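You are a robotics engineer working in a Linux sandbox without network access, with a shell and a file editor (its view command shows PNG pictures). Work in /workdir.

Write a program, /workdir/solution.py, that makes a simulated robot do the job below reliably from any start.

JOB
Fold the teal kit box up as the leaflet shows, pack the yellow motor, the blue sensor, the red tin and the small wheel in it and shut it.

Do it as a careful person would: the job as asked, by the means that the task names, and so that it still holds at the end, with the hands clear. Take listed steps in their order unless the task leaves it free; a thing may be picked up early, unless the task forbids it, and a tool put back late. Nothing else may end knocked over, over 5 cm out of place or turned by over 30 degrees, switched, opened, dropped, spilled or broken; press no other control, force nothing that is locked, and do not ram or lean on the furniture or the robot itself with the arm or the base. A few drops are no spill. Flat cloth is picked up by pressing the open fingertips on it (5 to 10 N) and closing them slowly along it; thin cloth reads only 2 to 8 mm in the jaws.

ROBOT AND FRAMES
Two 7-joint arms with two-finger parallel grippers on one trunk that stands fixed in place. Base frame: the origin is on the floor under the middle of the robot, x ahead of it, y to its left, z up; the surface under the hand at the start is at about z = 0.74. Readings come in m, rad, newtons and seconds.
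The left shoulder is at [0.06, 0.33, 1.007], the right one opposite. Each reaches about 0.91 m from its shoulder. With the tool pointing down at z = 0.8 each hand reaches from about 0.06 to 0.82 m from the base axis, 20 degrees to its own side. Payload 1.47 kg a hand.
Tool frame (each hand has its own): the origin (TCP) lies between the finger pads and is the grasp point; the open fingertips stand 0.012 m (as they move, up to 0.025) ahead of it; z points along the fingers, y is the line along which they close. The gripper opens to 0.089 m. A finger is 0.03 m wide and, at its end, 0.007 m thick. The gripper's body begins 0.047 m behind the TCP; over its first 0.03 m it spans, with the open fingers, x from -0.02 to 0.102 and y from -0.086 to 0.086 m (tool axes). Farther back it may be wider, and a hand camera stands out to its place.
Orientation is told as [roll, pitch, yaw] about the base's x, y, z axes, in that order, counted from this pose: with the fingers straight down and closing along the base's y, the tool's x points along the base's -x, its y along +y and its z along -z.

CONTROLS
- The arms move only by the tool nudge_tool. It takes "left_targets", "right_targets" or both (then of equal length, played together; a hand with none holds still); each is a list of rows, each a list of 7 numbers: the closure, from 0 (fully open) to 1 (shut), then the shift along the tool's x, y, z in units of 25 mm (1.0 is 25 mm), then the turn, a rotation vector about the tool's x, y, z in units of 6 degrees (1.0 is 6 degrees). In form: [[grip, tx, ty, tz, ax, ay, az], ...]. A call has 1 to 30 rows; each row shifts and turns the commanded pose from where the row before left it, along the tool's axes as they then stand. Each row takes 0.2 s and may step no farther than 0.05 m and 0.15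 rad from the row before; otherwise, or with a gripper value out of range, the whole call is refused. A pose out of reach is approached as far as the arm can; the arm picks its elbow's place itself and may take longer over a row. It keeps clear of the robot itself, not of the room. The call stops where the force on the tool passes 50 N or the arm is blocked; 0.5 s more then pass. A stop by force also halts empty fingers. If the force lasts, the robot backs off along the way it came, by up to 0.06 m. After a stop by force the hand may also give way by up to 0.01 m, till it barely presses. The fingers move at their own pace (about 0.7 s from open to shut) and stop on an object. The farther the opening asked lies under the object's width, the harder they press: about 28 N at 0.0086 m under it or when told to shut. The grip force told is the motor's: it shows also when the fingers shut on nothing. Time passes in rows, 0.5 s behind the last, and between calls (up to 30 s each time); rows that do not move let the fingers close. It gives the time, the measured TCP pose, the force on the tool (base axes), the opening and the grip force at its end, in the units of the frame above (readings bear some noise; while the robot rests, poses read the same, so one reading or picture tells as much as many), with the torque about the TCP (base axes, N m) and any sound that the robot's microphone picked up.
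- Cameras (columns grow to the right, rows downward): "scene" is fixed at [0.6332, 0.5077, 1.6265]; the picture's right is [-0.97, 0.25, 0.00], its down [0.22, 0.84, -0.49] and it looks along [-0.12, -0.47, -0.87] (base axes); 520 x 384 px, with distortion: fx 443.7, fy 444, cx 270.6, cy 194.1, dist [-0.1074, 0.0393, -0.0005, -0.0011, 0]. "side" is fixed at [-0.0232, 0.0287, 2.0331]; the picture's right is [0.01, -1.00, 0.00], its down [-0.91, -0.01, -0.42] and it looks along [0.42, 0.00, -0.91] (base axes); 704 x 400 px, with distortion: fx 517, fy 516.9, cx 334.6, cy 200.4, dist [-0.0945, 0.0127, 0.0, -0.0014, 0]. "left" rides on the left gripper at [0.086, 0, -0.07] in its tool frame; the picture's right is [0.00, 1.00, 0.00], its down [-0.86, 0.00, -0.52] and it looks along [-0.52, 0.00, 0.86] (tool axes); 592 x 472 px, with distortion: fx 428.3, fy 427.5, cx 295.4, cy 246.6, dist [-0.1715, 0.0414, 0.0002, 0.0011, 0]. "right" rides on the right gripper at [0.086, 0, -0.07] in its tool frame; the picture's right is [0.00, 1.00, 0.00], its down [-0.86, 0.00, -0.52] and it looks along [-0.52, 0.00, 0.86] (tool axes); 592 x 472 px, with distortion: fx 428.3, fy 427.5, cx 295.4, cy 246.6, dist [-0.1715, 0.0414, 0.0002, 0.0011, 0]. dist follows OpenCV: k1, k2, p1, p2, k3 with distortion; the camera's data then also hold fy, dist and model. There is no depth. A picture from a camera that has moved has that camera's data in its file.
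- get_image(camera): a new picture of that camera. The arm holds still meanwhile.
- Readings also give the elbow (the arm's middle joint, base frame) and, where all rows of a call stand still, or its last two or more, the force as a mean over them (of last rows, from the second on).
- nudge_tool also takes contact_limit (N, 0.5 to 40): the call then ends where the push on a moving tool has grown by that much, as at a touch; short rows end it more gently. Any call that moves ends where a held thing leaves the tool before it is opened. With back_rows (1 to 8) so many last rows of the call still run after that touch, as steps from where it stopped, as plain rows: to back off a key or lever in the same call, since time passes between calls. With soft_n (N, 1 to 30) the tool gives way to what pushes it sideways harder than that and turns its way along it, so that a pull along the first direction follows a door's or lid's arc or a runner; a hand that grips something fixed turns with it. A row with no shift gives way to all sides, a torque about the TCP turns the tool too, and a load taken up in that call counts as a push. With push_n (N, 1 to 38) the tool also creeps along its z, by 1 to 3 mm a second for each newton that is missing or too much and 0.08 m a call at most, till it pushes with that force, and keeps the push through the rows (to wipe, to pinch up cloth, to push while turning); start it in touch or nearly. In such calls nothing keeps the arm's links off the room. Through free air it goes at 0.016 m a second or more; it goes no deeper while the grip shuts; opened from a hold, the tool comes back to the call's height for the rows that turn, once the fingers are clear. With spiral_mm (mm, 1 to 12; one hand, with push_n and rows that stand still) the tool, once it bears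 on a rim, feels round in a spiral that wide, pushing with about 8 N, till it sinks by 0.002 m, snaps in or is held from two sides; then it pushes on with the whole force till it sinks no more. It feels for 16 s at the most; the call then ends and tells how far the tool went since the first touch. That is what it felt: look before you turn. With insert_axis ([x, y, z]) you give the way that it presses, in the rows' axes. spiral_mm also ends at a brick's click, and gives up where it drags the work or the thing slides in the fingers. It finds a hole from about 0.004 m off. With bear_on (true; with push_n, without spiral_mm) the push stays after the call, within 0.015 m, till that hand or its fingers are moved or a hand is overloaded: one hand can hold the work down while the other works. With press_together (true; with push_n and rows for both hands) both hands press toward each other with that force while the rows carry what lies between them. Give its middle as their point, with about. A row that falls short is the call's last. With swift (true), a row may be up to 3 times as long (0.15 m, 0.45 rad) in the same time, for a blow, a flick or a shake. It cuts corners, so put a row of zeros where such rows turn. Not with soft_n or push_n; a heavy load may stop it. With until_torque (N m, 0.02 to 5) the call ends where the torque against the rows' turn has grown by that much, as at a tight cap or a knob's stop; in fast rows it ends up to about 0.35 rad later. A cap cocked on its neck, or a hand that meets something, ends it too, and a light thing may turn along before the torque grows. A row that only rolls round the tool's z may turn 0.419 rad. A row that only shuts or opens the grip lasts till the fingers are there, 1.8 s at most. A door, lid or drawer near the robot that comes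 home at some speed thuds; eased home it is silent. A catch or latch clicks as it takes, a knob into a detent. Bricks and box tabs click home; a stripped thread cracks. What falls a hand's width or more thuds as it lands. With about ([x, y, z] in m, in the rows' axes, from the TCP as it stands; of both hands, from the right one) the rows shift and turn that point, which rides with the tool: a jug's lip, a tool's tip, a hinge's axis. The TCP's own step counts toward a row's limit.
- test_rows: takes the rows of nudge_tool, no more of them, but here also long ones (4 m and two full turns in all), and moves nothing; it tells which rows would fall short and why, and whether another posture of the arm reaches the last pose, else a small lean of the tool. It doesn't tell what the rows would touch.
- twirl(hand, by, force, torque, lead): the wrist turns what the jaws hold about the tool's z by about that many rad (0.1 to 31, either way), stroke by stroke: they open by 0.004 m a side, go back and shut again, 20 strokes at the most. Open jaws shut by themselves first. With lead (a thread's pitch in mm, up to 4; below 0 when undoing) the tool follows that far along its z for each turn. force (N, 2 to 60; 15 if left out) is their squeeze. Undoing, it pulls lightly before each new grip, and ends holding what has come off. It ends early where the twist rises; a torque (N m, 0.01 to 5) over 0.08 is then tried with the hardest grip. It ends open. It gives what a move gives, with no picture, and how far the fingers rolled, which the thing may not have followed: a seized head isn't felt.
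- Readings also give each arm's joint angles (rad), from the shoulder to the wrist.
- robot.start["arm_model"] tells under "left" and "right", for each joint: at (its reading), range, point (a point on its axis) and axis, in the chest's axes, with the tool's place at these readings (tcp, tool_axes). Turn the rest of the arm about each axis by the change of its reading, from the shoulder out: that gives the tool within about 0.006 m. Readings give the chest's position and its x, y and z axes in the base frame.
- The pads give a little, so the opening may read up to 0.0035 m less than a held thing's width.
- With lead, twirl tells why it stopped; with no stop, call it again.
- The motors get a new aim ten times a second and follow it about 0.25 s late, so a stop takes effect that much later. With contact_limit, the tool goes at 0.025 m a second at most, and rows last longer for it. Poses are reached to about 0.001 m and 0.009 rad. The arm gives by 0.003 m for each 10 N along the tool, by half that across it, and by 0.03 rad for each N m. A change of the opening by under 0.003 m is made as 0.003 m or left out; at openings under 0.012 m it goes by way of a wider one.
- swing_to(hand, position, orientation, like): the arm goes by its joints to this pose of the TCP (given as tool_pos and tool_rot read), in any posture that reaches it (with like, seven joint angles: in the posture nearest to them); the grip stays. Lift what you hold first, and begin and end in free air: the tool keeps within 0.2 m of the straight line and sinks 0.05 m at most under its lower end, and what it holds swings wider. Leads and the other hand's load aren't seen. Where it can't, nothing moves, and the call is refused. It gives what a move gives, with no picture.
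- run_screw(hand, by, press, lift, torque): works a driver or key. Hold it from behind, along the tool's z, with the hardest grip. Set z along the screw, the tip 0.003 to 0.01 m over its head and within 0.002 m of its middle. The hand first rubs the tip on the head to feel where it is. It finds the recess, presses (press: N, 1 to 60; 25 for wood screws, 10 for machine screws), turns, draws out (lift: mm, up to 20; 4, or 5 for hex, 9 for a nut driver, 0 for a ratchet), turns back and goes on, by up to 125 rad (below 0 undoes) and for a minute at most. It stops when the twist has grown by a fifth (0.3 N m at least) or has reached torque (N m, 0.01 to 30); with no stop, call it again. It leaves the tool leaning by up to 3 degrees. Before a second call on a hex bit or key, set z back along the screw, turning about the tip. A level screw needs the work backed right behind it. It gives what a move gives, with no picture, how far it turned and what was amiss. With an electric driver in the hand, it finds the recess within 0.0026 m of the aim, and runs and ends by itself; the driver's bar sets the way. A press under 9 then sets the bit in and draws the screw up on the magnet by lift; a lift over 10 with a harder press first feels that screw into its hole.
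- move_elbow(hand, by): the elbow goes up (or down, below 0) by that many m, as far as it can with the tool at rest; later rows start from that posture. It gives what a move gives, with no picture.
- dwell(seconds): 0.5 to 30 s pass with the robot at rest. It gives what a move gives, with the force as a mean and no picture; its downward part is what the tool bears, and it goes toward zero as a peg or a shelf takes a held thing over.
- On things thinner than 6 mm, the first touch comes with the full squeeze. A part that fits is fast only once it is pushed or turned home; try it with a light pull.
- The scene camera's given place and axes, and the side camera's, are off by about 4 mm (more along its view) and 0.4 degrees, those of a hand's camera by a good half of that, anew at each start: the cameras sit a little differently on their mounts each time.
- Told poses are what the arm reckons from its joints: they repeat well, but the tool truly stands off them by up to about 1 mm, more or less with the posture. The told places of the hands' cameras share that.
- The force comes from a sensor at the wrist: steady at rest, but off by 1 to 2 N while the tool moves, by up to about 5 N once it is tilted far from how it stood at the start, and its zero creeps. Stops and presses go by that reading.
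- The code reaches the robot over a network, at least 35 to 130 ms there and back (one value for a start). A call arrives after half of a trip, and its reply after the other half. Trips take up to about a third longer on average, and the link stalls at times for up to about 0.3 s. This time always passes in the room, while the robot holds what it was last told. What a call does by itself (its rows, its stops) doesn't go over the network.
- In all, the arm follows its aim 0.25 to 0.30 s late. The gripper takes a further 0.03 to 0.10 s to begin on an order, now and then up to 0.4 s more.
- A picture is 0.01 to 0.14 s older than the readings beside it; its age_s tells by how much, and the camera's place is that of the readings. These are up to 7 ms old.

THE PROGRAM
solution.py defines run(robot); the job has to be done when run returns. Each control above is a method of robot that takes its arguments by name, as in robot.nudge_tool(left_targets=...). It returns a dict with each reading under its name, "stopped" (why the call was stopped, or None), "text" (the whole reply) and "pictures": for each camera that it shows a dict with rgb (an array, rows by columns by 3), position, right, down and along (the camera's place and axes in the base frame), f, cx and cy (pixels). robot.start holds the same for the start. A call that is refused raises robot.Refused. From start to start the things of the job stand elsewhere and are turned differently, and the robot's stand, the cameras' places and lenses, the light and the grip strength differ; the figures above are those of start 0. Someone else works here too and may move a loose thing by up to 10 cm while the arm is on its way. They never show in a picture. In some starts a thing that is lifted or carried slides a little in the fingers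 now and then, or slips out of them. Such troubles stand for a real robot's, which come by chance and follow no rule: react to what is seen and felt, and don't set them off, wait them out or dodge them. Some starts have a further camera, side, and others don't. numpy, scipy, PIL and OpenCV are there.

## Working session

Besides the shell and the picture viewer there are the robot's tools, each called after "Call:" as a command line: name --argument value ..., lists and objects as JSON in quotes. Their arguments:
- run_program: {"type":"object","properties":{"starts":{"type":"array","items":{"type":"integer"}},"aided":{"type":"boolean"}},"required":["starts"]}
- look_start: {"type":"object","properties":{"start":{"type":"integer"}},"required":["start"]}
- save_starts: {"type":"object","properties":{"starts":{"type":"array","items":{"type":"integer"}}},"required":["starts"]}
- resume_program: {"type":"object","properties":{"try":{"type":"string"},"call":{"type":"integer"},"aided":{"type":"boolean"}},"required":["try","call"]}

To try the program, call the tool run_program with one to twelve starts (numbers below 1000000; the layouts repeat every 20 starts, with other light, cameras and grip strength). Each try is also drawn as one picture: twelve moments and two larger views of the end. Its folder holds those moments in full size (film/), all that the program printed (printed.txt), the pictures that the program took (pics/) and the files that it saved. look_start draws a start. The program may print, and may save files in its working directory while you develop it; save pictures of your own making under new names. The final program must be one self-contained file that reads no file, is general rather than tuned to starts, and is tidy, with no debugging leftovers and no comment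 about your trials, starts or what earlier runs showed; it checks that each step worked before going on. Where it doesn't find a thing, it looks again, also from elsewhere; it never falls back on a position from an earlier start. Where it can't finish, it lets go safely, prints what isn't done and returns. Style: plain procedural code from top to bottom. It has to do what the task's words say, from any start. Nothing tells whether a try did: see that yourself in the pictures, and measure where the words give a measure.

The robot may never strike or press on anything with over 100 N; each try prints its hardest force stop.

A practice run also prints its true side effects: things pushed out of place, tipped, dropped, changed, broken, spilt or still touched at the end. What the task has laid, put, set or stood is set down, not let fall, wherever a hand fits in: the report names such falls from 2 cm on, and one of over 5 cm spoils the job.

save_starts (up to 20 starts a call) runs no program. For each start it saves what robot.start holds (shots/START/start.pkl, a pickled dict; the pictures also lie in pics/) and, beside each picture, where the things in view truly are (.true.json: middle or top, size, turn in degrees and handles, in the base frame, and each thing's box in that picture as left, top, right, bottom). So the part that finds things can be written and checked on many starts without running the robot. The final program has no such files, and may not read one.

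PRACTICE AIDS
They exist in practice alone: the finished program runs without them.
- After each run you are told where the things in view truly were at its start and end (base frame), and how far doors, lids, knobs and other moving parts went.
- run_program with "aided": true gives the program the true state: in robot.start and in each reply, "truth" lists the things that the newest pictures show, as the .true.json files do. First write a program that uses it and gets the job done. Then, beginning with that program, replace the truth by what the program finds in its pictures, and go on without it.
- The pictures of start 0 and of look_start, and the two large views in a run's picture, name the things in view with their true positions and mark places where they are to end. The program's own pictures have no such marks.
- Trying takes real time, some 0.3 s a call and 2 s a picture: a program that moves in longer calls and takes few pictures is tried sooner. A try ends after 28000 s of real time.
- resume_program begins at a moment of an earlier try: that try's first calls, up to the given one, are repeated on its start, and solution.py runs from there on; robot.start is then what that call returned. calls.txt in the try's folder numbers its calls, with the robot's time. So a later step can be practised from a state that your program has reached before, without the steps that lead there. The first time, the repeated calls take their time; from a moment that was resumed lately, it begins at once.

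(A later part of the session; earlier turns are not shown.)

```bash
cd /workdir && cat src/e_fold.py
```

```text
# ---------------------------------------------------------------- finding the blank

def survey():
    """Find the flat blank, feel the table's height and learn how the hands' cameras sit."""
    for hand in HANDS:
        swing_home(hand)
    for heading in (90, 45, 0):
        for hand in HANDS:
            move(hand, (parking(hand)[0] + (90 - heading) * X, upright(heading * OWN_SIDE[hand]), OPEN), step=40)
        views = [snap(camera) for camera in (LEFT, RIGHT, "scene")]
        state["box"] = fit_box(views, search_box(views, {}, range(-180, 180, 4)))
        if sum(agreement(view, state["box"])[0] for view in views) > 60:
            break
    else:
        raise Setback("the blank was not found")
    touch_down(RIGHT, CARD * Z, upright(-90 - state["box"]["yaw"] / 2), margin=35)
    state["table"] += fingertip(RIGHT)[2] - CARD
    touched = vec(state["box"]["x"], state["box"]["y"])
    views = []
    for hand, y in ((RIGHT, -230), (LEFT, 100)):
        views += [look(hand, 0, y, 240, 90 * OWN_SIDE[hand]), look(hand, 70, y / 2, 270, 0)]
        park(hand)
    box = fit_box(views, search_box(views, {}, state["box"]["yaw"] + np.arange(-45, 46, 3)), cameras=HANDS)
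    if not all(fits(view, box) for view in views):
        raise Setback("the pictures of the blank do not agree")
    if np.linalg.norm(touched - (box["x"], box["y"])) > 60:
        raise Setback("the blank has been moved")
    state["box"] = box
    state["edge"] = find_table_edge(views) or box["x"] - 190


# ---------------------------------------------------------------- folding

# Where a hand stands to look: X, Y, height and heading.
OVERVIEW = (0, 130, 260, 90)
FRONT_VIEW = (0, 150, 220, 90)
LID_VIEW = (110, -170, 320, 0)


def hold_down(hand, x, y, crosswise=False):
    """Pin the card to the table with the shut fingers, leaning to the hand's own side."""
    heading = 90 * OWN_SIDE[hand] - state["box"]["yaw"] / 2
    touch_down(hand, vec(x, y, CARD), lean(heading, 25) @ upright(0 if crosswise else heading),
               0 if crosswise else 15)
    press(hand, 34)


def hold_rim(newtons):
    """Pin the box by the rim of its front wall, clear of the lid's way."""
    touch_down(LEFT, vec(0, 76, 59), lean(90, 22) @ upright(90), -15)
    press(LEFT, newtons, -0.25 * Y)


def confirm_place(hand, spot, *panels):
    """With the box pinned, make sure that it lay where the holding hand went for it."""
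    if locate(hand, spot, *panels) > 8:
        raise Setback("the box has been moved")


def angle_of(panel):
    return state["box"].get(panel, 0)


def require(panel, least):
    if angle_of(panel) < least:
        raise Setback(f"the {panel} stands at only {angle_of(panel):.0f} degrees")


def confirm_fold(hand, spot, panel, usual, least, *loose):
    """Look at a panel just folded, and at loose ones that ride on it."""
    state["box"][panel] = usual
    locate(hand, spot, panel, *loose)
    require(panel, least)


def confirm_ears(hand, spot, end):
    ears = [ear(side, end) for side in (NEAR, FAR)]
    state["box"].update(dict.fromkeys(ears, 90))
    locate(hand, spot, "near side", "far side")
    state["box"].update({name: ear_angle(state["view"], name) for name in ears})
    for name in ears:
        require(name, 70)


def panel_arc(camera, crease, outward):
    """Stations of the outer pad's end round a crease, by fold angle, radius and the tool's lean."""
    finger = 1 if cos(camera - 90 - outward) > 0 else -1

    def at(fold, radius, tilt, width=OPEN):
        place = crease + radius * (cos(fold) * toward(outward) + sin(fold) * Z)
        return station(place, lean(outward, tilt) @ upright(camera), width, finger)
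    return at, finger


def lift_edge(hand, camera, crease, outward, length, tilt=22, lap=10, most=16, clear=8):
    """Press an open finger on a flat panel's edge and lift that by friction, until the pad laps behind it."""
    at, finger = panel_arc(camera, crease + 8 * Z, outward)
    travel(hand, at(0, length + clear, 3))
    if not move(hand, shifted(hand, -13 * Z), step=2, contact_limit=2):
        raise Setback("there is no table beside the card's edge")
    at, _ = panel_arc(camera, vec(*crease[:2], fingertip(hand, finger)[2] - 0.3), outward)
    move(hand, at(0, length + clear - 1, 3), at(0, length - 5, 3), step=2)
    radius, reached = length - 5, 0
    for fold, newtons in ((0, 10), (7, 13), (15, 16), (27, 16)):
        move(hand, *[at(a, radius, 3) for a in np.linspace(reached, fold, 5)[1:]])
        reached = fold
        for _ in range(2):
            missing = min(newtons, most) - np.hypot(force(hand) @ toward(outward), force(hand)[2] * (fold > 0))
            if missing > 1 and radius > length - 17:
                radius -= min(missing / STIFFNESS, 4)
                move(hand, at(fold, radius, 3), step=1.5)
    move(hand, *[at(a, np.interp(a, (33, 55), (radius, length - lap)), np.interp(a, (27, 43), (3, tilt)))
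                 for a in np.linspace(30, 70, 14)], step=6)


def fold_panel(hand, spot, panel, camera, crease, length, angle, least, tilt=22, width=OPEN, loose=()):
    """Hold a panel folded to this angle; its crease keeps three fifths of that.  Bend it on if it sinks back."""
    outward = np.degrees(np.arctan2(*PANELS[panel][2][::-1]))
    at, finger = panel_arc(camera, crease + CARD / 2 * Z, outward)

    def arc(first, last, count):
        return [at(fold, length - np.interp(fold, (105, 130), (7, 9)), tilt, np.interp(fold, (70, 100), (OPEN, width)))
                for fold in np.linspace(first, last, count)]
    for goal in (angle, angle + 1):
        if angle_of(panel) < 30:
            lift_edge(hand, camera, crease, outward, length, tilt, lap=7)
        else:
            travel(hand, at(25, length + 10, tilt))
        aim = goal - 3
        move(hand, *arc(55 if angle_of(panel) >= 30 else 75, aim, 14), step=8)
        for _ in range(10):
            wait(3)
            reached = fingertip(hand, finger) - crease - CARD / 2 * Z
            missing = goal - np.degrees(np.arctan2(reached[2], reached @ toward(outward)))
            if missing < 1:
                break
            aim += np.clip(min(0.7 * missing, 15 - np.linalg.norm(force(hand))), 0, 6)
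            move(hand, *arc(aim, aim, 1), step=2)
        wait(15)
        move(hand, *arc(aim, min(55, angle / 2), 10), step=10)
        state["box"].update({**dict.fromkeys(loose, -15), panel: 0.6 * angle})
        locate(hand, spot, panel, *loose)
        if angle_of(panel) >= least + 2:
            break
    require(panel, least)


def ear(side, end):
    return f"{SIDE_NAME[side]} {END_NAME[end]} ear"


def wall(side):
    return SIDE_NAME[side] + " side"


def wrist_room(hand):
    """At the near wall, how far a hand's camera points off its own shoulder, where the wrist's range ends."""
    axes, origin = box_axes()
    x, y, _ = axes.T @ (SHOULDER[hand] - origin) - vec(-147, 35 * OWN_SIDE[hand], 0)
    return np.arctan2(-x, OWN_SIDE[hand] * y)


def fold_side(side):
    """One hand pins the floor while the other folds a side wall up."""
    hand = max(HANDS, key=wrist_room) if side == NEAR else LEFT if state["box"]["yaw"] > 8 else RIGHT
    own = OWN_SIDE[hand]
    spot = (side * 40, own * 150, 220, 90 * own)
    hold_down(OTHER[hand], -side * 30, -own * 28)
    confirm_place(hand, spot)
    fold_panel(hand, spot, wall(side), 90 * own, vec(side * SIDE_X, own * 35, 0), 53.3, 152, 86.5, 11 + 11 * side,
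               loose=(ear(side, FRONT), ear(side, BACK)))
    park(hand)
    park(OTHER[hand])


FRONT_GRIP = (vec(50, 78.6, 17), lean(0, 10) @ upright(0))


def slide_box(y):
    """Pinch a standing wall and slide the box to where both hands reach all of it, square to the robot."""
    side = max((NEAR, FAR), key=lambda side: angle_of(wall(side)))
    place, rot = FRONT_GRIP if state["locked"] else (vec(side * SIDE_X, 0, 30), upright(-90))
    travel(LEFT, station(place, rot, 45))
    move(LEFT, station(place, rot, 0))
    set_grip(LEFT, 0)
    state["box"].update(x=state["edge"] + 174, y=y, yaw=0)
    move(LEFT, station(place + Z, rot, 0), step=8)


def bring_box(y):
    """Slide the box to its working place, unless it is there."""
    for last_look in (False, False, True):
        box = state["box"]
        if np.hypot(box["x"] - state["edge"] - 174, box["y"] - y) < 15 and abs(box["yaw"]) < 5:
            return
        if last_look:
            raise Setback("the box did not follow the hand")
        slide_box(y)
        set_grip(LEFT, 40)
        park(LEFT)
        locate(LEFT, OVERVIEW)
        park(LEFT)


def fold_sides():
    """The near wall goes first, unless it lies too close to the table's edge for a finger to get at it."""
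    while todo := [side for side in (NEAR, FAR) if angle_of(wall(side)) < 86.5]:
        if len(todo) == 1:
            bring_box(-100)
        rot, origin = box_axes()
        room = min((origin + rot @ vec(-147, y, 0))[0] for y in (35, -35)) - state["edge"]
        fold_side(todo[0] if room > 20 else todo[-1])


def fold_ear(hand, side, end):
    """Sweep the shut fingertips round an ear's crease, low down, until it lies near its side wall."""
    def at(fold):
        along, normal = vec(-side * sin(fold), end * cos(fold), 0), vec(side * cos(fold), end * sin(fold), 0)
        place = vec(side * (SIDE_X + 1), end * 79, 14) + 40 * along \
            + (1.3 + 15 * abs(cos(fold)) + 7 * abs(sin(fold))) * normal
        rot = lean(90 - 90 * side, np.interp(fold, (60, 160), (0, -8))) @ lean(90 * end, 24 * max(sin(fold), 0))
        return station(place, rot @ upright(0), 0)
    travel(hand, at(-62), 85)
    move(hand, *[at(fold) for fold in np.linspace(-50, 160, 22)], step=8)
    wait(3)
    move(hand, *[at(fold) for fold in np.linspace(150, 60, 8)], step=12)


def square_side(side):
    """Push a side wall upright; its crease's friction then keeps it at the steep end of its play."""
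    def at(fold):
        place = vec(side * (SIDE_X + 44 * cos(fold)), 55, CARD / 2 + 44 * sin(fold))
        return station(place, lean(90 - 90 * side, 10) @ upright(0), 0, edge=-15 * side)
    travel(LEFT, at(50), 85)
    move(LEFT, at(75), at(90), step=5)
    move(LEFT, at(75), at(55), step=3)


def pin_for_front():
    bring_box(-100)
    hold_down(RIGHT, 0, -60)
    confirm_place(LEFT, FRONT_VIEW)


def fold_front_ears():
    pin_for_front()
    for side in (NEAR, FAR):
        fold_ear(LEFT, side, FRONT)
    for side in (NEAR, FAR):
        square_side(side)
    confirm_ears(LEFT, FRONT_VIEW, FRONT)


def raise_front_wall():
    if angle_of("front") < 20:
        pin_for_front()
        lift_edge(LEFT, 0, vec(0, 138.5, 0), 90, 55.5)
        at, _ = panel_arc(0, vec(0, FRONT_Y, CARD / 2), 90)
        move(LEFT, *[at(fold, np.interp(fold, (35, 70), (86, 93)), 22) for fold in np.linspace(35, 105, 18)], step=9)
        move(LEFT, *[at(fold, 95, 22) for fold in np.linspace(100, 45, 8)], step=14)
        state["box"]["inner"] = 29
        confirm_fold(LEFT, (60, 170, 230, 0), "front", 33, 20, "rim", "inner")


def roll_inner_wall():
    """Raise the front wall with one finger and roll the inner wall over it, while the other finger backs it."""
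    def at(y, z, tilt, outer_y):
        return station(vec(50, y, z), lean(90, tilt) @ upright(0), (outer_y - y) / cos(tilt), 1)

    def over(fold):
        y = np.interp(fold, (40, 65, 85, 135, 180), (85, 84, 93, 87, 77)) - 42 * sin(fold) + 1.3 * cos(fold)
        z = np.interp(fold, (140, 180), (60, 57)) + 42 * cos(fold) + 1.3 * sin(fold)
        outer_y = max(y + 40, 90) if fold < 90 else np.interp(fold, (90, 135, 180), (90, 88, 84))
        return at(y, z, np.interp(fold, (80, 150), (30, 0)), outer_y)
    if state["rolled"]:
        travel(LEFT, at(95, 76, 30, 147), 125)
        move(LEFT, at(34, 76, 30, 86), step=5)
    else:
        rising = [(FRONT_Y + 94 * cos(fold), 94 * sin(fold)) for fold in np.linspace(40, 100, 13)]
        travel(LEFT, at(178, 58, 30, 222), 125)
        move(LEFT, *[at(y, z, 30, y + 44) for y, z in rising], step=9)
        move(LEFT, *[over(fold) for fold in np.linspace(40, 79, 6)], step=4)
    state["rolled"] = True
    state["box"].update(front=50, rim=35, inner=74)  # where it springs back to if it is let go
    move(LEFT, *[over(fold) for fold in np.linspace(86, 180, 13)], step=4)
    move(LEFT, station(*FRONT_GRIP, 0))
    set_grip(LEFT, 0)


def press_tabs(newtons):
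    """Both hands bear on the doubled wall: the left that pinches it, and the right on its rim."""
    move(LEFT, station(*FRONT_GRIP, 0))
    touch_down(RIGHT, vec(-62, 77, 58), lean(180, 20) @ upright(90))
    press(RIGHT, newtons, -0.25 * Y)
    for _ in range(7):
        if "click" in state["heard"] or force(LEFT)[2] > 33:
            break
        move(LEFT, shifted(LEFT, -4 * Z), step=1)


def lock_front_wall():
    if state["locked"]:
        return
    pin_for_front()
    roll_inner_wall()
    for heading in (0, 90):
        travel(RIGHT, station(vec(-62, -100, 170), upright(heading), 0), 170)
    state["heard"] = ""
    for newtons in (32, 36, 30, 38):
        succeeds(press_tabs, newtons)
        if "click" in state["heard"]:
            break
    else:
        raise Setback("the tabs did not click into their slots")
    state["locked"] = True
    state["box"].update(front=90, rim=90, inner=90)
    set_grip(LEFT, 30)
    wait(3)


def fold_back_ears():
    """Slide the box leftward by its front wall and keep hold of it while the back ears go in."""
    spot = (0, -200, 220, -90)
    locate(LEFT, OVERVIEW)
    slide_box(0)
    confirm_place(RIGHT, spot)
    for side in (NEAR, FAR):
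        fold_ear(RIGHT, side, BACK)
    confirm_ears(RIGHT, spot, BACK)


def fold_lid_edges():
    """The wings are set upright so that they find their own way in; the flap keeps its spring to hold the lid."""
    spot = (0, -330, 210, -90)
    bring_box(0)
    hold_down(LEFT, 0, -160, crosswise=True)
    confirm_place(RIGHT, spot)
    for side in (FAR, NEAR):
        wing = SIDE_NAME[side] + " wing"
        if angle_of(wing) < 89.5:
            fold_panel(RIGHT, spot, wing, -90, vec(side * WING_X, -238, 0), 45.5, 156, 89.5, 11 + 11 * side, 32)
    fold_panel(RIGHT, spot, "flap", 0, vec(0, FLAP_Y, 0), 44.5, 97, 45)


def raise_back_wall():
    """Lift the lid by its far end, then push the back wall up at the lid's root, the hand beside the lid."""
    bring_box(0)
    hold_rim(30)
    confirm_place(RIGHT, LID_VIEW)
    if angle_of("lid") < 20:
        crease, length = vec(0, LID_Y, 0), LID_Y - FLAP_Y + 1.5
        lift_edge(RIGHT, 0, crease, -90, length, most=8, clear=40)
        at, _ = panel_arc(0, crease, -90)
        move(RIGHT, at(80, length - 10, 22), step=8)
        wait(10)
        move(RIGHT, *[at(fold, length - 10, 22) for fold in np.linspace(75, 40, 6)], at(25, length + 45, 22), step=10)
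        rise(RIGHT, 170)
        confirm_fold(RIGHT, LID_VIEW, "lid", 32, 20)

    def behind(angle, radius):
        place = vec(72, BACK_Y - radius * cos(angle), 1.3 + radius * sin(angle))
        return station(place, lean(-90, 33) @ upright(-90), OPEN, 1, -15)
    travel(RIGHT, behind(6, 225), 170)
    move(RIGHT, behind(15, 68), step=8)
    move(RIGHT, *[behind(angle, 66) for angle in np.linspace(19, 104, 18)], step=3)
    wait(15)
    move(RIGHT, *[behind(angle, 66) for angle in np.linspace(104, 45, 10)], behind(35, 130), step=5)
    rise(RIGHT, 260)
    state["box"]["lid"] = 37
    confirm_fold(RIGHT, LID_VIEW, "back", 50, 35, "lid")
```

```bash
cd /workdir && cat src/f_pack.py src/g_main.py; cat dev/head.py; cat dev/mk.py; cat dev/sum.py; cat dev/lk.py
```

```text
# ---------------------------------------------------------------- packing and shutting

INSIDE_VIEW = (0, 50, 200, 90)
SEARCH_VIEWS = [(30, 280, 280, 90), INSIDE_VIEW, (-80, 260, 240, 90), (170, 280, 240, 90), (30, 400, 280, 90)]
CARRY_HEIGHT = 72


def note_parts(view):
    """Keep the places of the parts that a view shows, and give their names."""
    seen = {name: found for name in PARTS if (found := find_part(view, name))}
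    state["parts"].update(seen)
    return seen.keys()


def part_pose(name):
    """Where a part was last seen, in the box frame."""
    axes, origin = box_axes()
    middle, heading = state["parts"][name]
    return axes.T @ (middle - origin), heading - state["box"]["yaw"]


def past_walls(places):
    """How far places lie outside the box's walls; below zero inside."""
    return np.max(np.abs(places[..., :2]) - (SIDE_X, 77), -1)


def seek_part(name):
    """Find a part and end with the left hand over it."""
    for spot in [None, *SEARCH_VIEWS]:
        seen = note_parts(look(LEFT, *spot)) if spot else state["parts"]
        for _ in range(3):
            if name not in seen:
                break
            place, _ = part_pose(name)
            seen = note_parts(look(LEFT, place[0], max(place[1] - 10, 40), 130, 90))
            if name in seen and np.linalg.norm(part_pose(name)[0] - place) < 20:
                return
    raise Setback(f"the {name} was not found")


def finger_room(name, heading):
    """How far the open fingers round a part stay from the walls and from the other parts."""
    middle, _ = part_pose(name)

    def corners(*offsets):
        return np.array([middle + along * toward(heading) + s * (PARTS[name][3] / 2 + offset) * toward(heading + 90)
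                         for along in (-15, 0, 15) for s in (1, -1) for offset in offsets])
    room = np.min(np.sign(past_walls(middle)) * past_walls(corners(6, 34)))
    for other in state["parts"].keys() - {name}:
        centre, axis = part_pose(other)
        length, width = PARTS[other][2:4]
        offsets = corners(6, 18) - centre
        spine = np.clip(offsets @ toward(axis), (width - length) / 2, (length - width) / 2)
        room = min(room, np.linalg.norm(offsets - np.outer(spine, toward(axis)), axis=1).min() - width / 2)
    return room


def grip_heading(name):
    """A long part is taken across its width, a round one where the fingers have room."""
    if name in (MOTOR, SENSOR):
        return (part_pose(name)[1] + 30) % 180 - 30
    return max(range(0, 151, 15), key=lambda heading: min(finger_room(name, heading), 8) - abs(heading - 90) / 50)


def check_grip(name):
    if not 0.55 * PARTS[name][3] < opening(LEFT) < PARTS[name][3] + 4:
        raise Setback(f"the {name} is not in the hand")


def set_down(name, place, heading):
    """Carry a part level to a place, lower it until it rests, and only then let go."""
    travel(LEFT, station(place + CARRY_HEIGHT * Z, upright(heading), 0), CARRY_HEIGHT)
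    check_grip(name)
    if not move(LEFT, station(place - 4 * Z, upright(heading), 0), step=3, contact_limit=4) or fingertip(LEFT)[2] > 32:
        raise Setback(f"the {name} has no footing there")
    state["carrying"] = None
    set_grip(LEFT, PARTS[name][3] + 12)
    rise(LEFT)


def packed(name):
    """Whether a part lies inside, clear of where the lid's wings and flap come down."""
    middle, heading = part_pose(name)
    length, width = PARTS[name][2:4]
    reach = np.abs(toward(heading)[:2]) * (length - width) / 2 + width / 2
    return np.all(middle[:2] + reach < (88, 70)) and np.all(middle[:2] - reach > (-88, -80))


def pack(name):
    *_, width, goal = PARTS[name]
    bring_box(0)
    seek_part(name)
    place, heading = part_pose(name)[0], grip_heading(name)
    if packed(name) and finger_room(name, heading) < 0:
        return
    grip = place + (6 if past_walls(place) < 0 else 4) * Z
    travel(LEFT, station(grip, upright(heading), width + 12), CARRY_HEIGHT)
    move(LEFT, station(grip, upright(heading), width))
    set_grip(LEFT, 0)
    check_grip(name)
    state["carrying"] = (name, place, heading)
    del state["parts"][name]
    set_down(name, vec(*goal, 0), 90)
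    locate(LEFT, INSIDE_VIEW)
    if name not in note_parts(state["view"]) or not packed(name):
        raise Setback(f"the {name} does not lie in the box")


def shut_lid():
    """The right fingertips lie flat on the lid's root and roll it down, while the left hand tucks the flap in."""
    def on_root(wall, gap=0):
        hinge = vec(0, BACK_Y - 53.1 * cos(wall) - gap, 1.3 + 53.1 * sin(wall))
        return station(hinge + turn(X, 35) @ vec(0, 20, 2), lean(-90, 35) @ upright(-90), 0, edge=-15)

    def roll(angle):
        position, rot, width = state["aim"][RIGHT]
        axes, origin = box_axes()
        pivot = origin + axes @ vec(0, BACK_Y, 56)
        rolled = axes @ turn(X, -angle) @ axes.T
        move(RIGHT, (pivot + rolled @ (position - pivot), rolled @ rot, width), step=1)

    def at_flap(y, tilt=0):
        return station(vec(0, y, 63 + tilt / 2), lean(90, tilt) @ upright(90), 0, edge=-15)
    bring_box(0)
    hold_rim(25)
    confirm_place(RIGHT, LID_VIEW, "back", "lid")
    move(RIGHT, station(vec(0, -260, 270), lean(-90, 35) @ upright(-90), 0))
    travel(RIGHT, on_root(45, 40), 100)
    move(RIGHT, *[on_root(wall) for wall in np.linspace(45, 90, 10)], step=4)
    press(RIGHT, 18, 0.15 * Y)
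    rise(LEFT, 66)
    move(LEFT, at_flap(120, 22), at_flap(115))
    roll(13)
    move(LEFT, at_flap(70), step=3)
    roll(12)
    move(LEFT, at_flap(100), step=3)
    roll(9.5)
    wait(3)
    for hand in (RIGHT, LEFT):
        park(hand)
    state["box"].update(back=89, flap=88)
    confirm_fold(LEFT, (70, 0, 180, 0), "lid", 90, 87)



# ---------------------------------------------------------------- the job

STEPS = [  # what is to be done, how, and the panels that it moves
    ("find the blank", survey, []),
    ("fold the side walls up", fold_sides, ["near side", "far side"]),
    ("fold the front ears in", fold_front_ears, []),
    ("raise the front wall", raise_front_wall, ["front", "inner"]),
    ("lock the inner wall", lock_front_wall, ["front"]),
    ("fold the back ears in", fold_back_ears, []),
    ("fold the lid's wings and flap", fold_lid_edges, ["near wing", "far wing", "flap"]),
    ("raise the back wall", raise_back_wall, ["back", "lid"]),
    *[("pack the " + name, partial(pack, name), []) for name in PARTS],
    ("shut the lid", shut_lid, ["back", "lid"]),
]
TRIES = 4


def release(hand):
    """Let go of the box and take a hand up and away."""
    position, rot = measured(hand)
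    if np.linalg.norm(position - parking(hand)[0]) < 10:
        return
    if hand not in state["pressing"] and fingertip(hand)[2] < 100:
        width = min(opening(hand) + 25, OPEN)
        state["aim"][hand] = (position, rot, state["aim"][hand][2])
        move(hand, (position, rot, width), (position - 10 * rot[:, 2], rot, width), step=5)
    park(hand)


def let_go():
    """Put back what is carried and clear both hands; the one that pins the box leaves last."""
    if state["carrying"] and opening(LEFT) > 10:
        succeeds(set_down, *state["carrying"])
    state["carrying"] = None
    for hand in sorted(HANDS, key=lambda hand: hand in state["pressing"]):
        succeeds(release, hand)


def attempt(step, panels):
    """Do a step and clear the hands.  After a setback, look at the box anew and try again."""
    for _ in range(TRIES):
        done = succeeds(step)
        let_go()
        if done:
            return True
        if step is not survey:
            succeeds(locate, LEFT, OVERVIEW, *panels)
            let_go()
    return False


def run(robot):
    state.update(robot=robot, reading=robot.start, table=740.0, box={"x": 450, "y": 0, "yaw": 0}, mounts={},
                 parts={}, pressing={}, heard="", carrying=None, rolled=False, locked=False)
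    state["aim"] = {hand: (*measured(hand), OPEN) for hand in HANDS}
    for number, (_, step, panels) in enumerate(STEPS):
        if not attempt(step, panels):
            print("Not done:", "; ".join(what for what, *_ in STEPS[number:]))
            return
    print("The box is folded, packed and shut.")

import pickle, traceback, time
np.set_printoptions(precision=1, suppress=True, linewidth=200)
TRUE = {}
NAMES = {'left side':'far side','right side':'near side','left front ear':'far front ear','right front ear':'near front ear','left back ear':'far back ear','right back ear':'near back ear','front wall':'front','wall top':'rim','inner wall':'inner','back wall':'back','lid':'lid','lid flap':'flap','left lid wing':'far wing','right lid wing':'near wing'}
SHORT = {v: ''.join(w[0] for w in v.split()) if ' ' in v else v for v in NAMES.values()}
JL = open('joints.txt', 'w', buffering=1); LOG = open('log.txt', 'w', buffering=1); SHOWN = {}; LOOKS = []; JMAX = {}
def true_box():
    b = TRUE['teal kit box']; A = [(0, 0)]; B = [np.array(b['centre'][:2]) * 1000]
    for n, k in {'back wall': (0, -81.6), 'front wall': (0, 81.6), 'left side': (94, 0.9), 'right side': (-94, 0.9)}.items():
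        if n in TRUE and TRUE[n]['n'] == b['n'] and 'pivot' in TRUE[n]: A.append(k); B.append(np.array(TRUE[n]['pivot'][:2]) * 1000)
    A = np.array(A, float); B = np.array(B); a = A - A.mean(0); c = B - B.mean(0)
    yaw = np.degrees(np.arctan2((a[:, 0] * c[:, 1] - a[:, 1] * c[:, 0]).sum(), (a * c).sum())) if len(A) > 3 else (b['yaw'] % 360) - 180
    o = B.mean(0) - turn(Z, yaw)[:2, :2] @ A.mean(0)
    return dict(x=o[0], y=o[1], yaw=yaw, **{v: TRUE[n]['now'] for n, v in NAMES.items() if n in TRUE})
def changes():
    if 'teal kit box' not in TRUE: return ''
    t = true_box(); b = state['box']
    s = ' d(%.0f,%.0f,%.1f)' % (t['x'] - b['x'], t['y'] - b['y'], t['yaw'] - b['yaw'])
    if TRUE['teal kit box']['tilt']: s += ' TILT%g' % TRUE['teal kit box']['tilt']
    for n, k in SHORT.items():
        if n in t and abs(t[n] - SHOWN.get(k, 0)) > 1.4: s += ' %s=%.0f' % (k, t[n]); SHOWN[k] = t[n]
    for n in PARTS:
        if n in TRUE:
            c = np.array(TRUE[n]['centre']) * 1000
            if np.linalg.norm(c - SHOWN.get(n, c + 9)) > 3:
                SHOWN[n] = c; axes, origin = box_axes(); s += ' %s%s y%.0f t%g' % (n.split()[-1], axes.T @ (c - origin), TRUE[n]['yaw'], TRUE[n]['tilt'])
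    return s
class Spy:
    def __init__(s, robot, n): s.r = robot; s.n = n; s.start = robot.start; s.Refused = robot.Refused; s.see(robot.start)
    def see(s, r):
        for t in r.get('truth') or []: TRUE[t['name'].replace('teal kit box ', '')] = dict(t, n=s.n)
    def __getattr__(s, name):
        def call(**kw):
            r = getattr(s.r, name)(**kw); s.n += 1; s.see(r)
            who = [f.name for f in traceback.extract_stack()[:-1] if f.filename.endswith('solution.py') and f.name not in ('nudge', 'run', 'call', 'wrapped', 'attempt', 'succeeds')]
            line = '%d %s' % (s.n, '>'.join(who[-3:]))
            if name not in ('get_image', 'test_rows'):
                old = state['reading']; state['reading'] = r
                for h in HANDS: JMAX[h] = np.maximum(JMAX.get(h, 0), np.abs(r[h + '_joint angles']))
                for h in HANDS:
                    if h + '_targets' in kw or kw.get('hand') == h or (name == 'dwell' and fingertip(h)[2] < 100):
                        line += ' %s%s F%s o%.0f' % (h[0], fingertip(h), force(h), opening(h))
                    elif h in state['pressing']: line += ' (%s%s)' % (h[0], force(h))
                state['reading'] = old
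                JL.write('%d %s %s\n' % (s.n, '>'.join(who[-2:]), ' '.join('%s %s' % (h[0].upper(), np.array2string(np.array(r[h + '_joint angles']), precision=2)) for h in HANDS)))
                for l in r['text'].split('\n'):
                    if not any(l.startswith(k) for k in ('t:', 'left_', 'right_', 'chest', 'truth', 'stops so far')) and 'joints allow' not in l and 'as much as was asked' not in l and not ('contact_limit' in kw and "row's line" in l) and ('push_n' not in kw or 'limit' in l or 'heard' in l):
                        line += '\n   | ' + l[:230]
            LOG.write(line + changes() + '\n')
            return r
        return call
_snap = snap
def snap(camera):
    picture = state['robot'].get_image(camera=camera)['pictures'][camera]
    LOOKS.append(dict(n=state['robot'].n, camera=camera, picture=picture, box=dict(state['box']), table=state['table'], mounts=dict(state['mounts']),
                      true=true_box() if 'teal kit box' in TRUE else None, items={k: v for k, v in TRUE.items() if k.split()[-1] in ('motor', 'sensor', 'tin', 'wheel')}))
    return prepare(picture, camera)
_locate = locate
def locate(hand, spot, *panels):
    before = dict(state['box']); moved = None
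    try: moved = _locate(hand, spot, *panels)
    except Setback as e:
        if not CHEAT: raise
        LOG.write('  LOCATE FAILED %s\n' % e)
    LOOKS[-1]['panels'] = panels; b = state['box']
    s = '  LOCATE %d %d/%.3f' % (state['robot'].n, *agreement(prepare(LOOKS[-1]['picture'], LOOKS[-1]['camera']), b))
    if 'teal kit box' in TRUE:
        t = true_box()
        s += ' err(%.1f,%.1f,%.1f) ' % tuple(b[k] - t[k] for k in POSE_SPREAD) + ' '.join('%s %.0f/%.0f' % (SHORT[p], b[p], t.get(p, -99)) for p in panels)
        if CHEAT: state['box'] = {**b, **t}; moved = np.hypot(t['x'] - before['x'], t['y'] - before['y'])
    else: s += ' box(%.0f,%.0f,%.1f) moved %.0f ' % (b['x'], b['y'], b['yaw'], moved) + ' '.join('%s %.0f' % (SHORT[p], b[p]) for p in panels)
    LOG.write(s + '\n')
    return moved
def mark(name):
    keep = {k: v for k, v in state.items() if k not in ('robot', 'reading', 'view')}
    keep['reading'] = {k: v for k, v in state['reading'].items() if k not in ('pictures', 'truth', 'arm_model')}
    keep['heard'] = ''
    pickle.dump((state['robot'].n, keep, TRUE), open('mark_%s.pkl' % name, 'wb'))
def key(step): return step.args[0].split()[-1] if hasattr(step, 'args') else step.__name__
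_attempt, _run = attempt, run
def succeeds(action, *a):
    try: action(*a); return True
    except (Setback, state['robot'].Refused) as e:
        LOG.write('  SETBACK %s\n' % e); print(state['robot'].n, key(action), str(e)[:110]); return False
def attempt(step, panels):
    if RESUME and not SHOWN.get('resumed'):
        import base64
        SHOWN['resumed'] = 1; n, keep, T = pickle.loads(base64.b64decode(RESUME)); TRUE.update(T); state.update(keep); state['robot'].n = n
    mark(key(step)); LOG.write('== %s\n' % key(step))
    ok = _attempt(step, panels)
    LOG.write('  JOINTS max|j| %s\n' % {h: JMAX.pop(h, np.zeros(7))[[0, 1, 2, 3, 5, 6]] for h in HANDS})
    if step is shut_lid and ok and TRUE:
        state['robot'].get_image(camera='scene'); wait(30); state['robot'].get_image(camera='scene'); wait(1)
    if step is survey and ok: LOG.write('  SURVEY table %.1f edge %.0f %s %s\n' % (state['table'], state['edge'], changes(), state['mounts']))
    return ok
def run(robot):
    names = [key(s[1]) for s in STEPS]
    STEPS[:] = STEPS[names.index(FIRST) if FIRST else 0:names.index(LAST) + 1 if LAST else None]
    try: _run(Spy(robot, 0))
    except Exception as e:
        LOG.write(traceback.format_exc()); print('CRASH', state['robot'].n, repr(e)[:200])
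    pickle.dump(LOOKS, open('looks.pkl', 'wb'))
    if 'teal kit box' in TRUE: t = true_box(); LOG.write('ALL ' + ' '.join('%s=%.0f' % (k, t[n]) for n, k in SHORT.items() if n in t) + '\n')
#!/usr/bin/env python3
"""mk.py [cheat] [last=step] [from=try:step]: build dev solution.py;  mk.py final: build the plain one"""
import sys,glob,base64,pickle
src=''.join(open(f).read() for f in sorted(glob.glob('/workdir/src/*.py')))
A=dict((a.split('=')+[1])[:2] for a in sys.argv[1:])
if 'final' in A: code=src
else:
    res='None'; first=None
    if 'from' in A:
        t,first=A['from'].split(':')
        f=glob.glob(f'/workdir/runs/{t}*/**/mark_{first}.pkl',recursive=True)[0]
        d=open(f,'rb').read(); res=repr(base64.b64encode(d).decode()); print('try',f.split('/')[3],'call',pickle.loads(d)[0])
    code=src+f'\nRESUME={res}\nFIRST={first!r}\nLAST={A.get("last")!r}\nCHEAT={"cheat" in A}\n'+open('/workdir/dev/head.py').read()
    if 'extra' in A: code+=open('/workdir/dev/'+A['extra']).read()
compile(code,'solution.py','exec'); open('/workdir/solution.py','w').write(code)
import sys,glob,re,numpy as np
for d in sorted(glob.glob('/workdir/runs/%s*'%sys.argv[1])):
    L=open(d+'/log.txt').read().split('\n'); print('##',d.split('/')[-1])
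    step=None; out={}
    for i,l in enumerate(L):
        if l.startswith('== '): step=l[3:]; out[step]=dict(f=0,loc=[],x=[])
        if step is None: continue
        o=out[step]
        m=re.match(r'\d+ (\S+) [lr]\[[^]]*\] F\[([^]]*)\]',l)
        if m and 'push' not in m[1] and 'wait' not in m[1]: o['f']=max(o['f'],np.linalg.norm([float(v) for v in m[2].split()]))
        if 'LOCATE' in l:
            w=l.split(); o['loc'].append(' '.join(w[2:]) if len(w)>4 or '-v' in sys.argv else w[2])
        if 'SETBACK' in l or l.startswith('   |') and 'heard: click' not in l: o['x'].append(l.strip()[:90])
        if 'JOINTS' in l: o['j7']=[float(a.split(',')[-1]) for a in re.findall(r'array\(\[([^]]*)\]',l)]
    for s,o in out.items():
        if '-all' in sys.argv or s not in('motor','sensor','tin','wheel','survey') or o['x']: print(' %s F%.0f j7%s'%(s[:14],o['f'],o.get('j7')),'; '.join(re.sub(r'err\([^)]*\) ','',x) for x in o['loc']),*o['x'])
    print(' ',[l for l in L if l.startswith('ALL')])
import pickle,glob,sys
import numpy as np, cv2
from PIL import Image
exec(open('/workdir/src/a_model.py').read()+open('/workdir/src/b_vision.py').read())
np.set_printoptions(precision=1,suppress=True,linewidth=200)
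def looks(run):
    return pickle.load(open(glob.glob(f'/workdir/runs/{run}*/looks.pkl')[0],'rb'))
def use(l):
    state['table']=l['table']; state['mounts']=dict(l['mounts']); state['box']=dict(l['box'])
    return prepare(l['picture'],l['camera'])
def rgb(v): return np.clip(np.dstack(v['rgb']),0,255).astype(np.uint8)
def sheet(ims,cols,name='/workdir/dev/a.png'):
    h=max(i.shape[0] for i in ims); w=max(i.shape[1] for i in ims)
    S=np.zeros((h*((len(ims)+cols-1)//cols),w*cols,3),np.uint8)
    for k,i in enumerate(ims): S[k//cols*h:k//cols*h+i.shape[0],k%cols*w:k%cols*w+i.shape[1]]=i
    Image.fromarray(S).save(name)
def overlay(v,box,sc=1):
    im=cv2.resize(rgb(v),None,fx=sc,fy=sc,interpolation=cv2.INTER_CUBIC)
    for p in place_model(box,CORNERS):
        px=(project(v,p.mean(1))+.5)*sc-.5
        cv2.polylines(im,[np.round(np.clip(px,-9999,9999)*16).astype(np.int32)],True,(255,0,255),1,shift=4)
    return im
```

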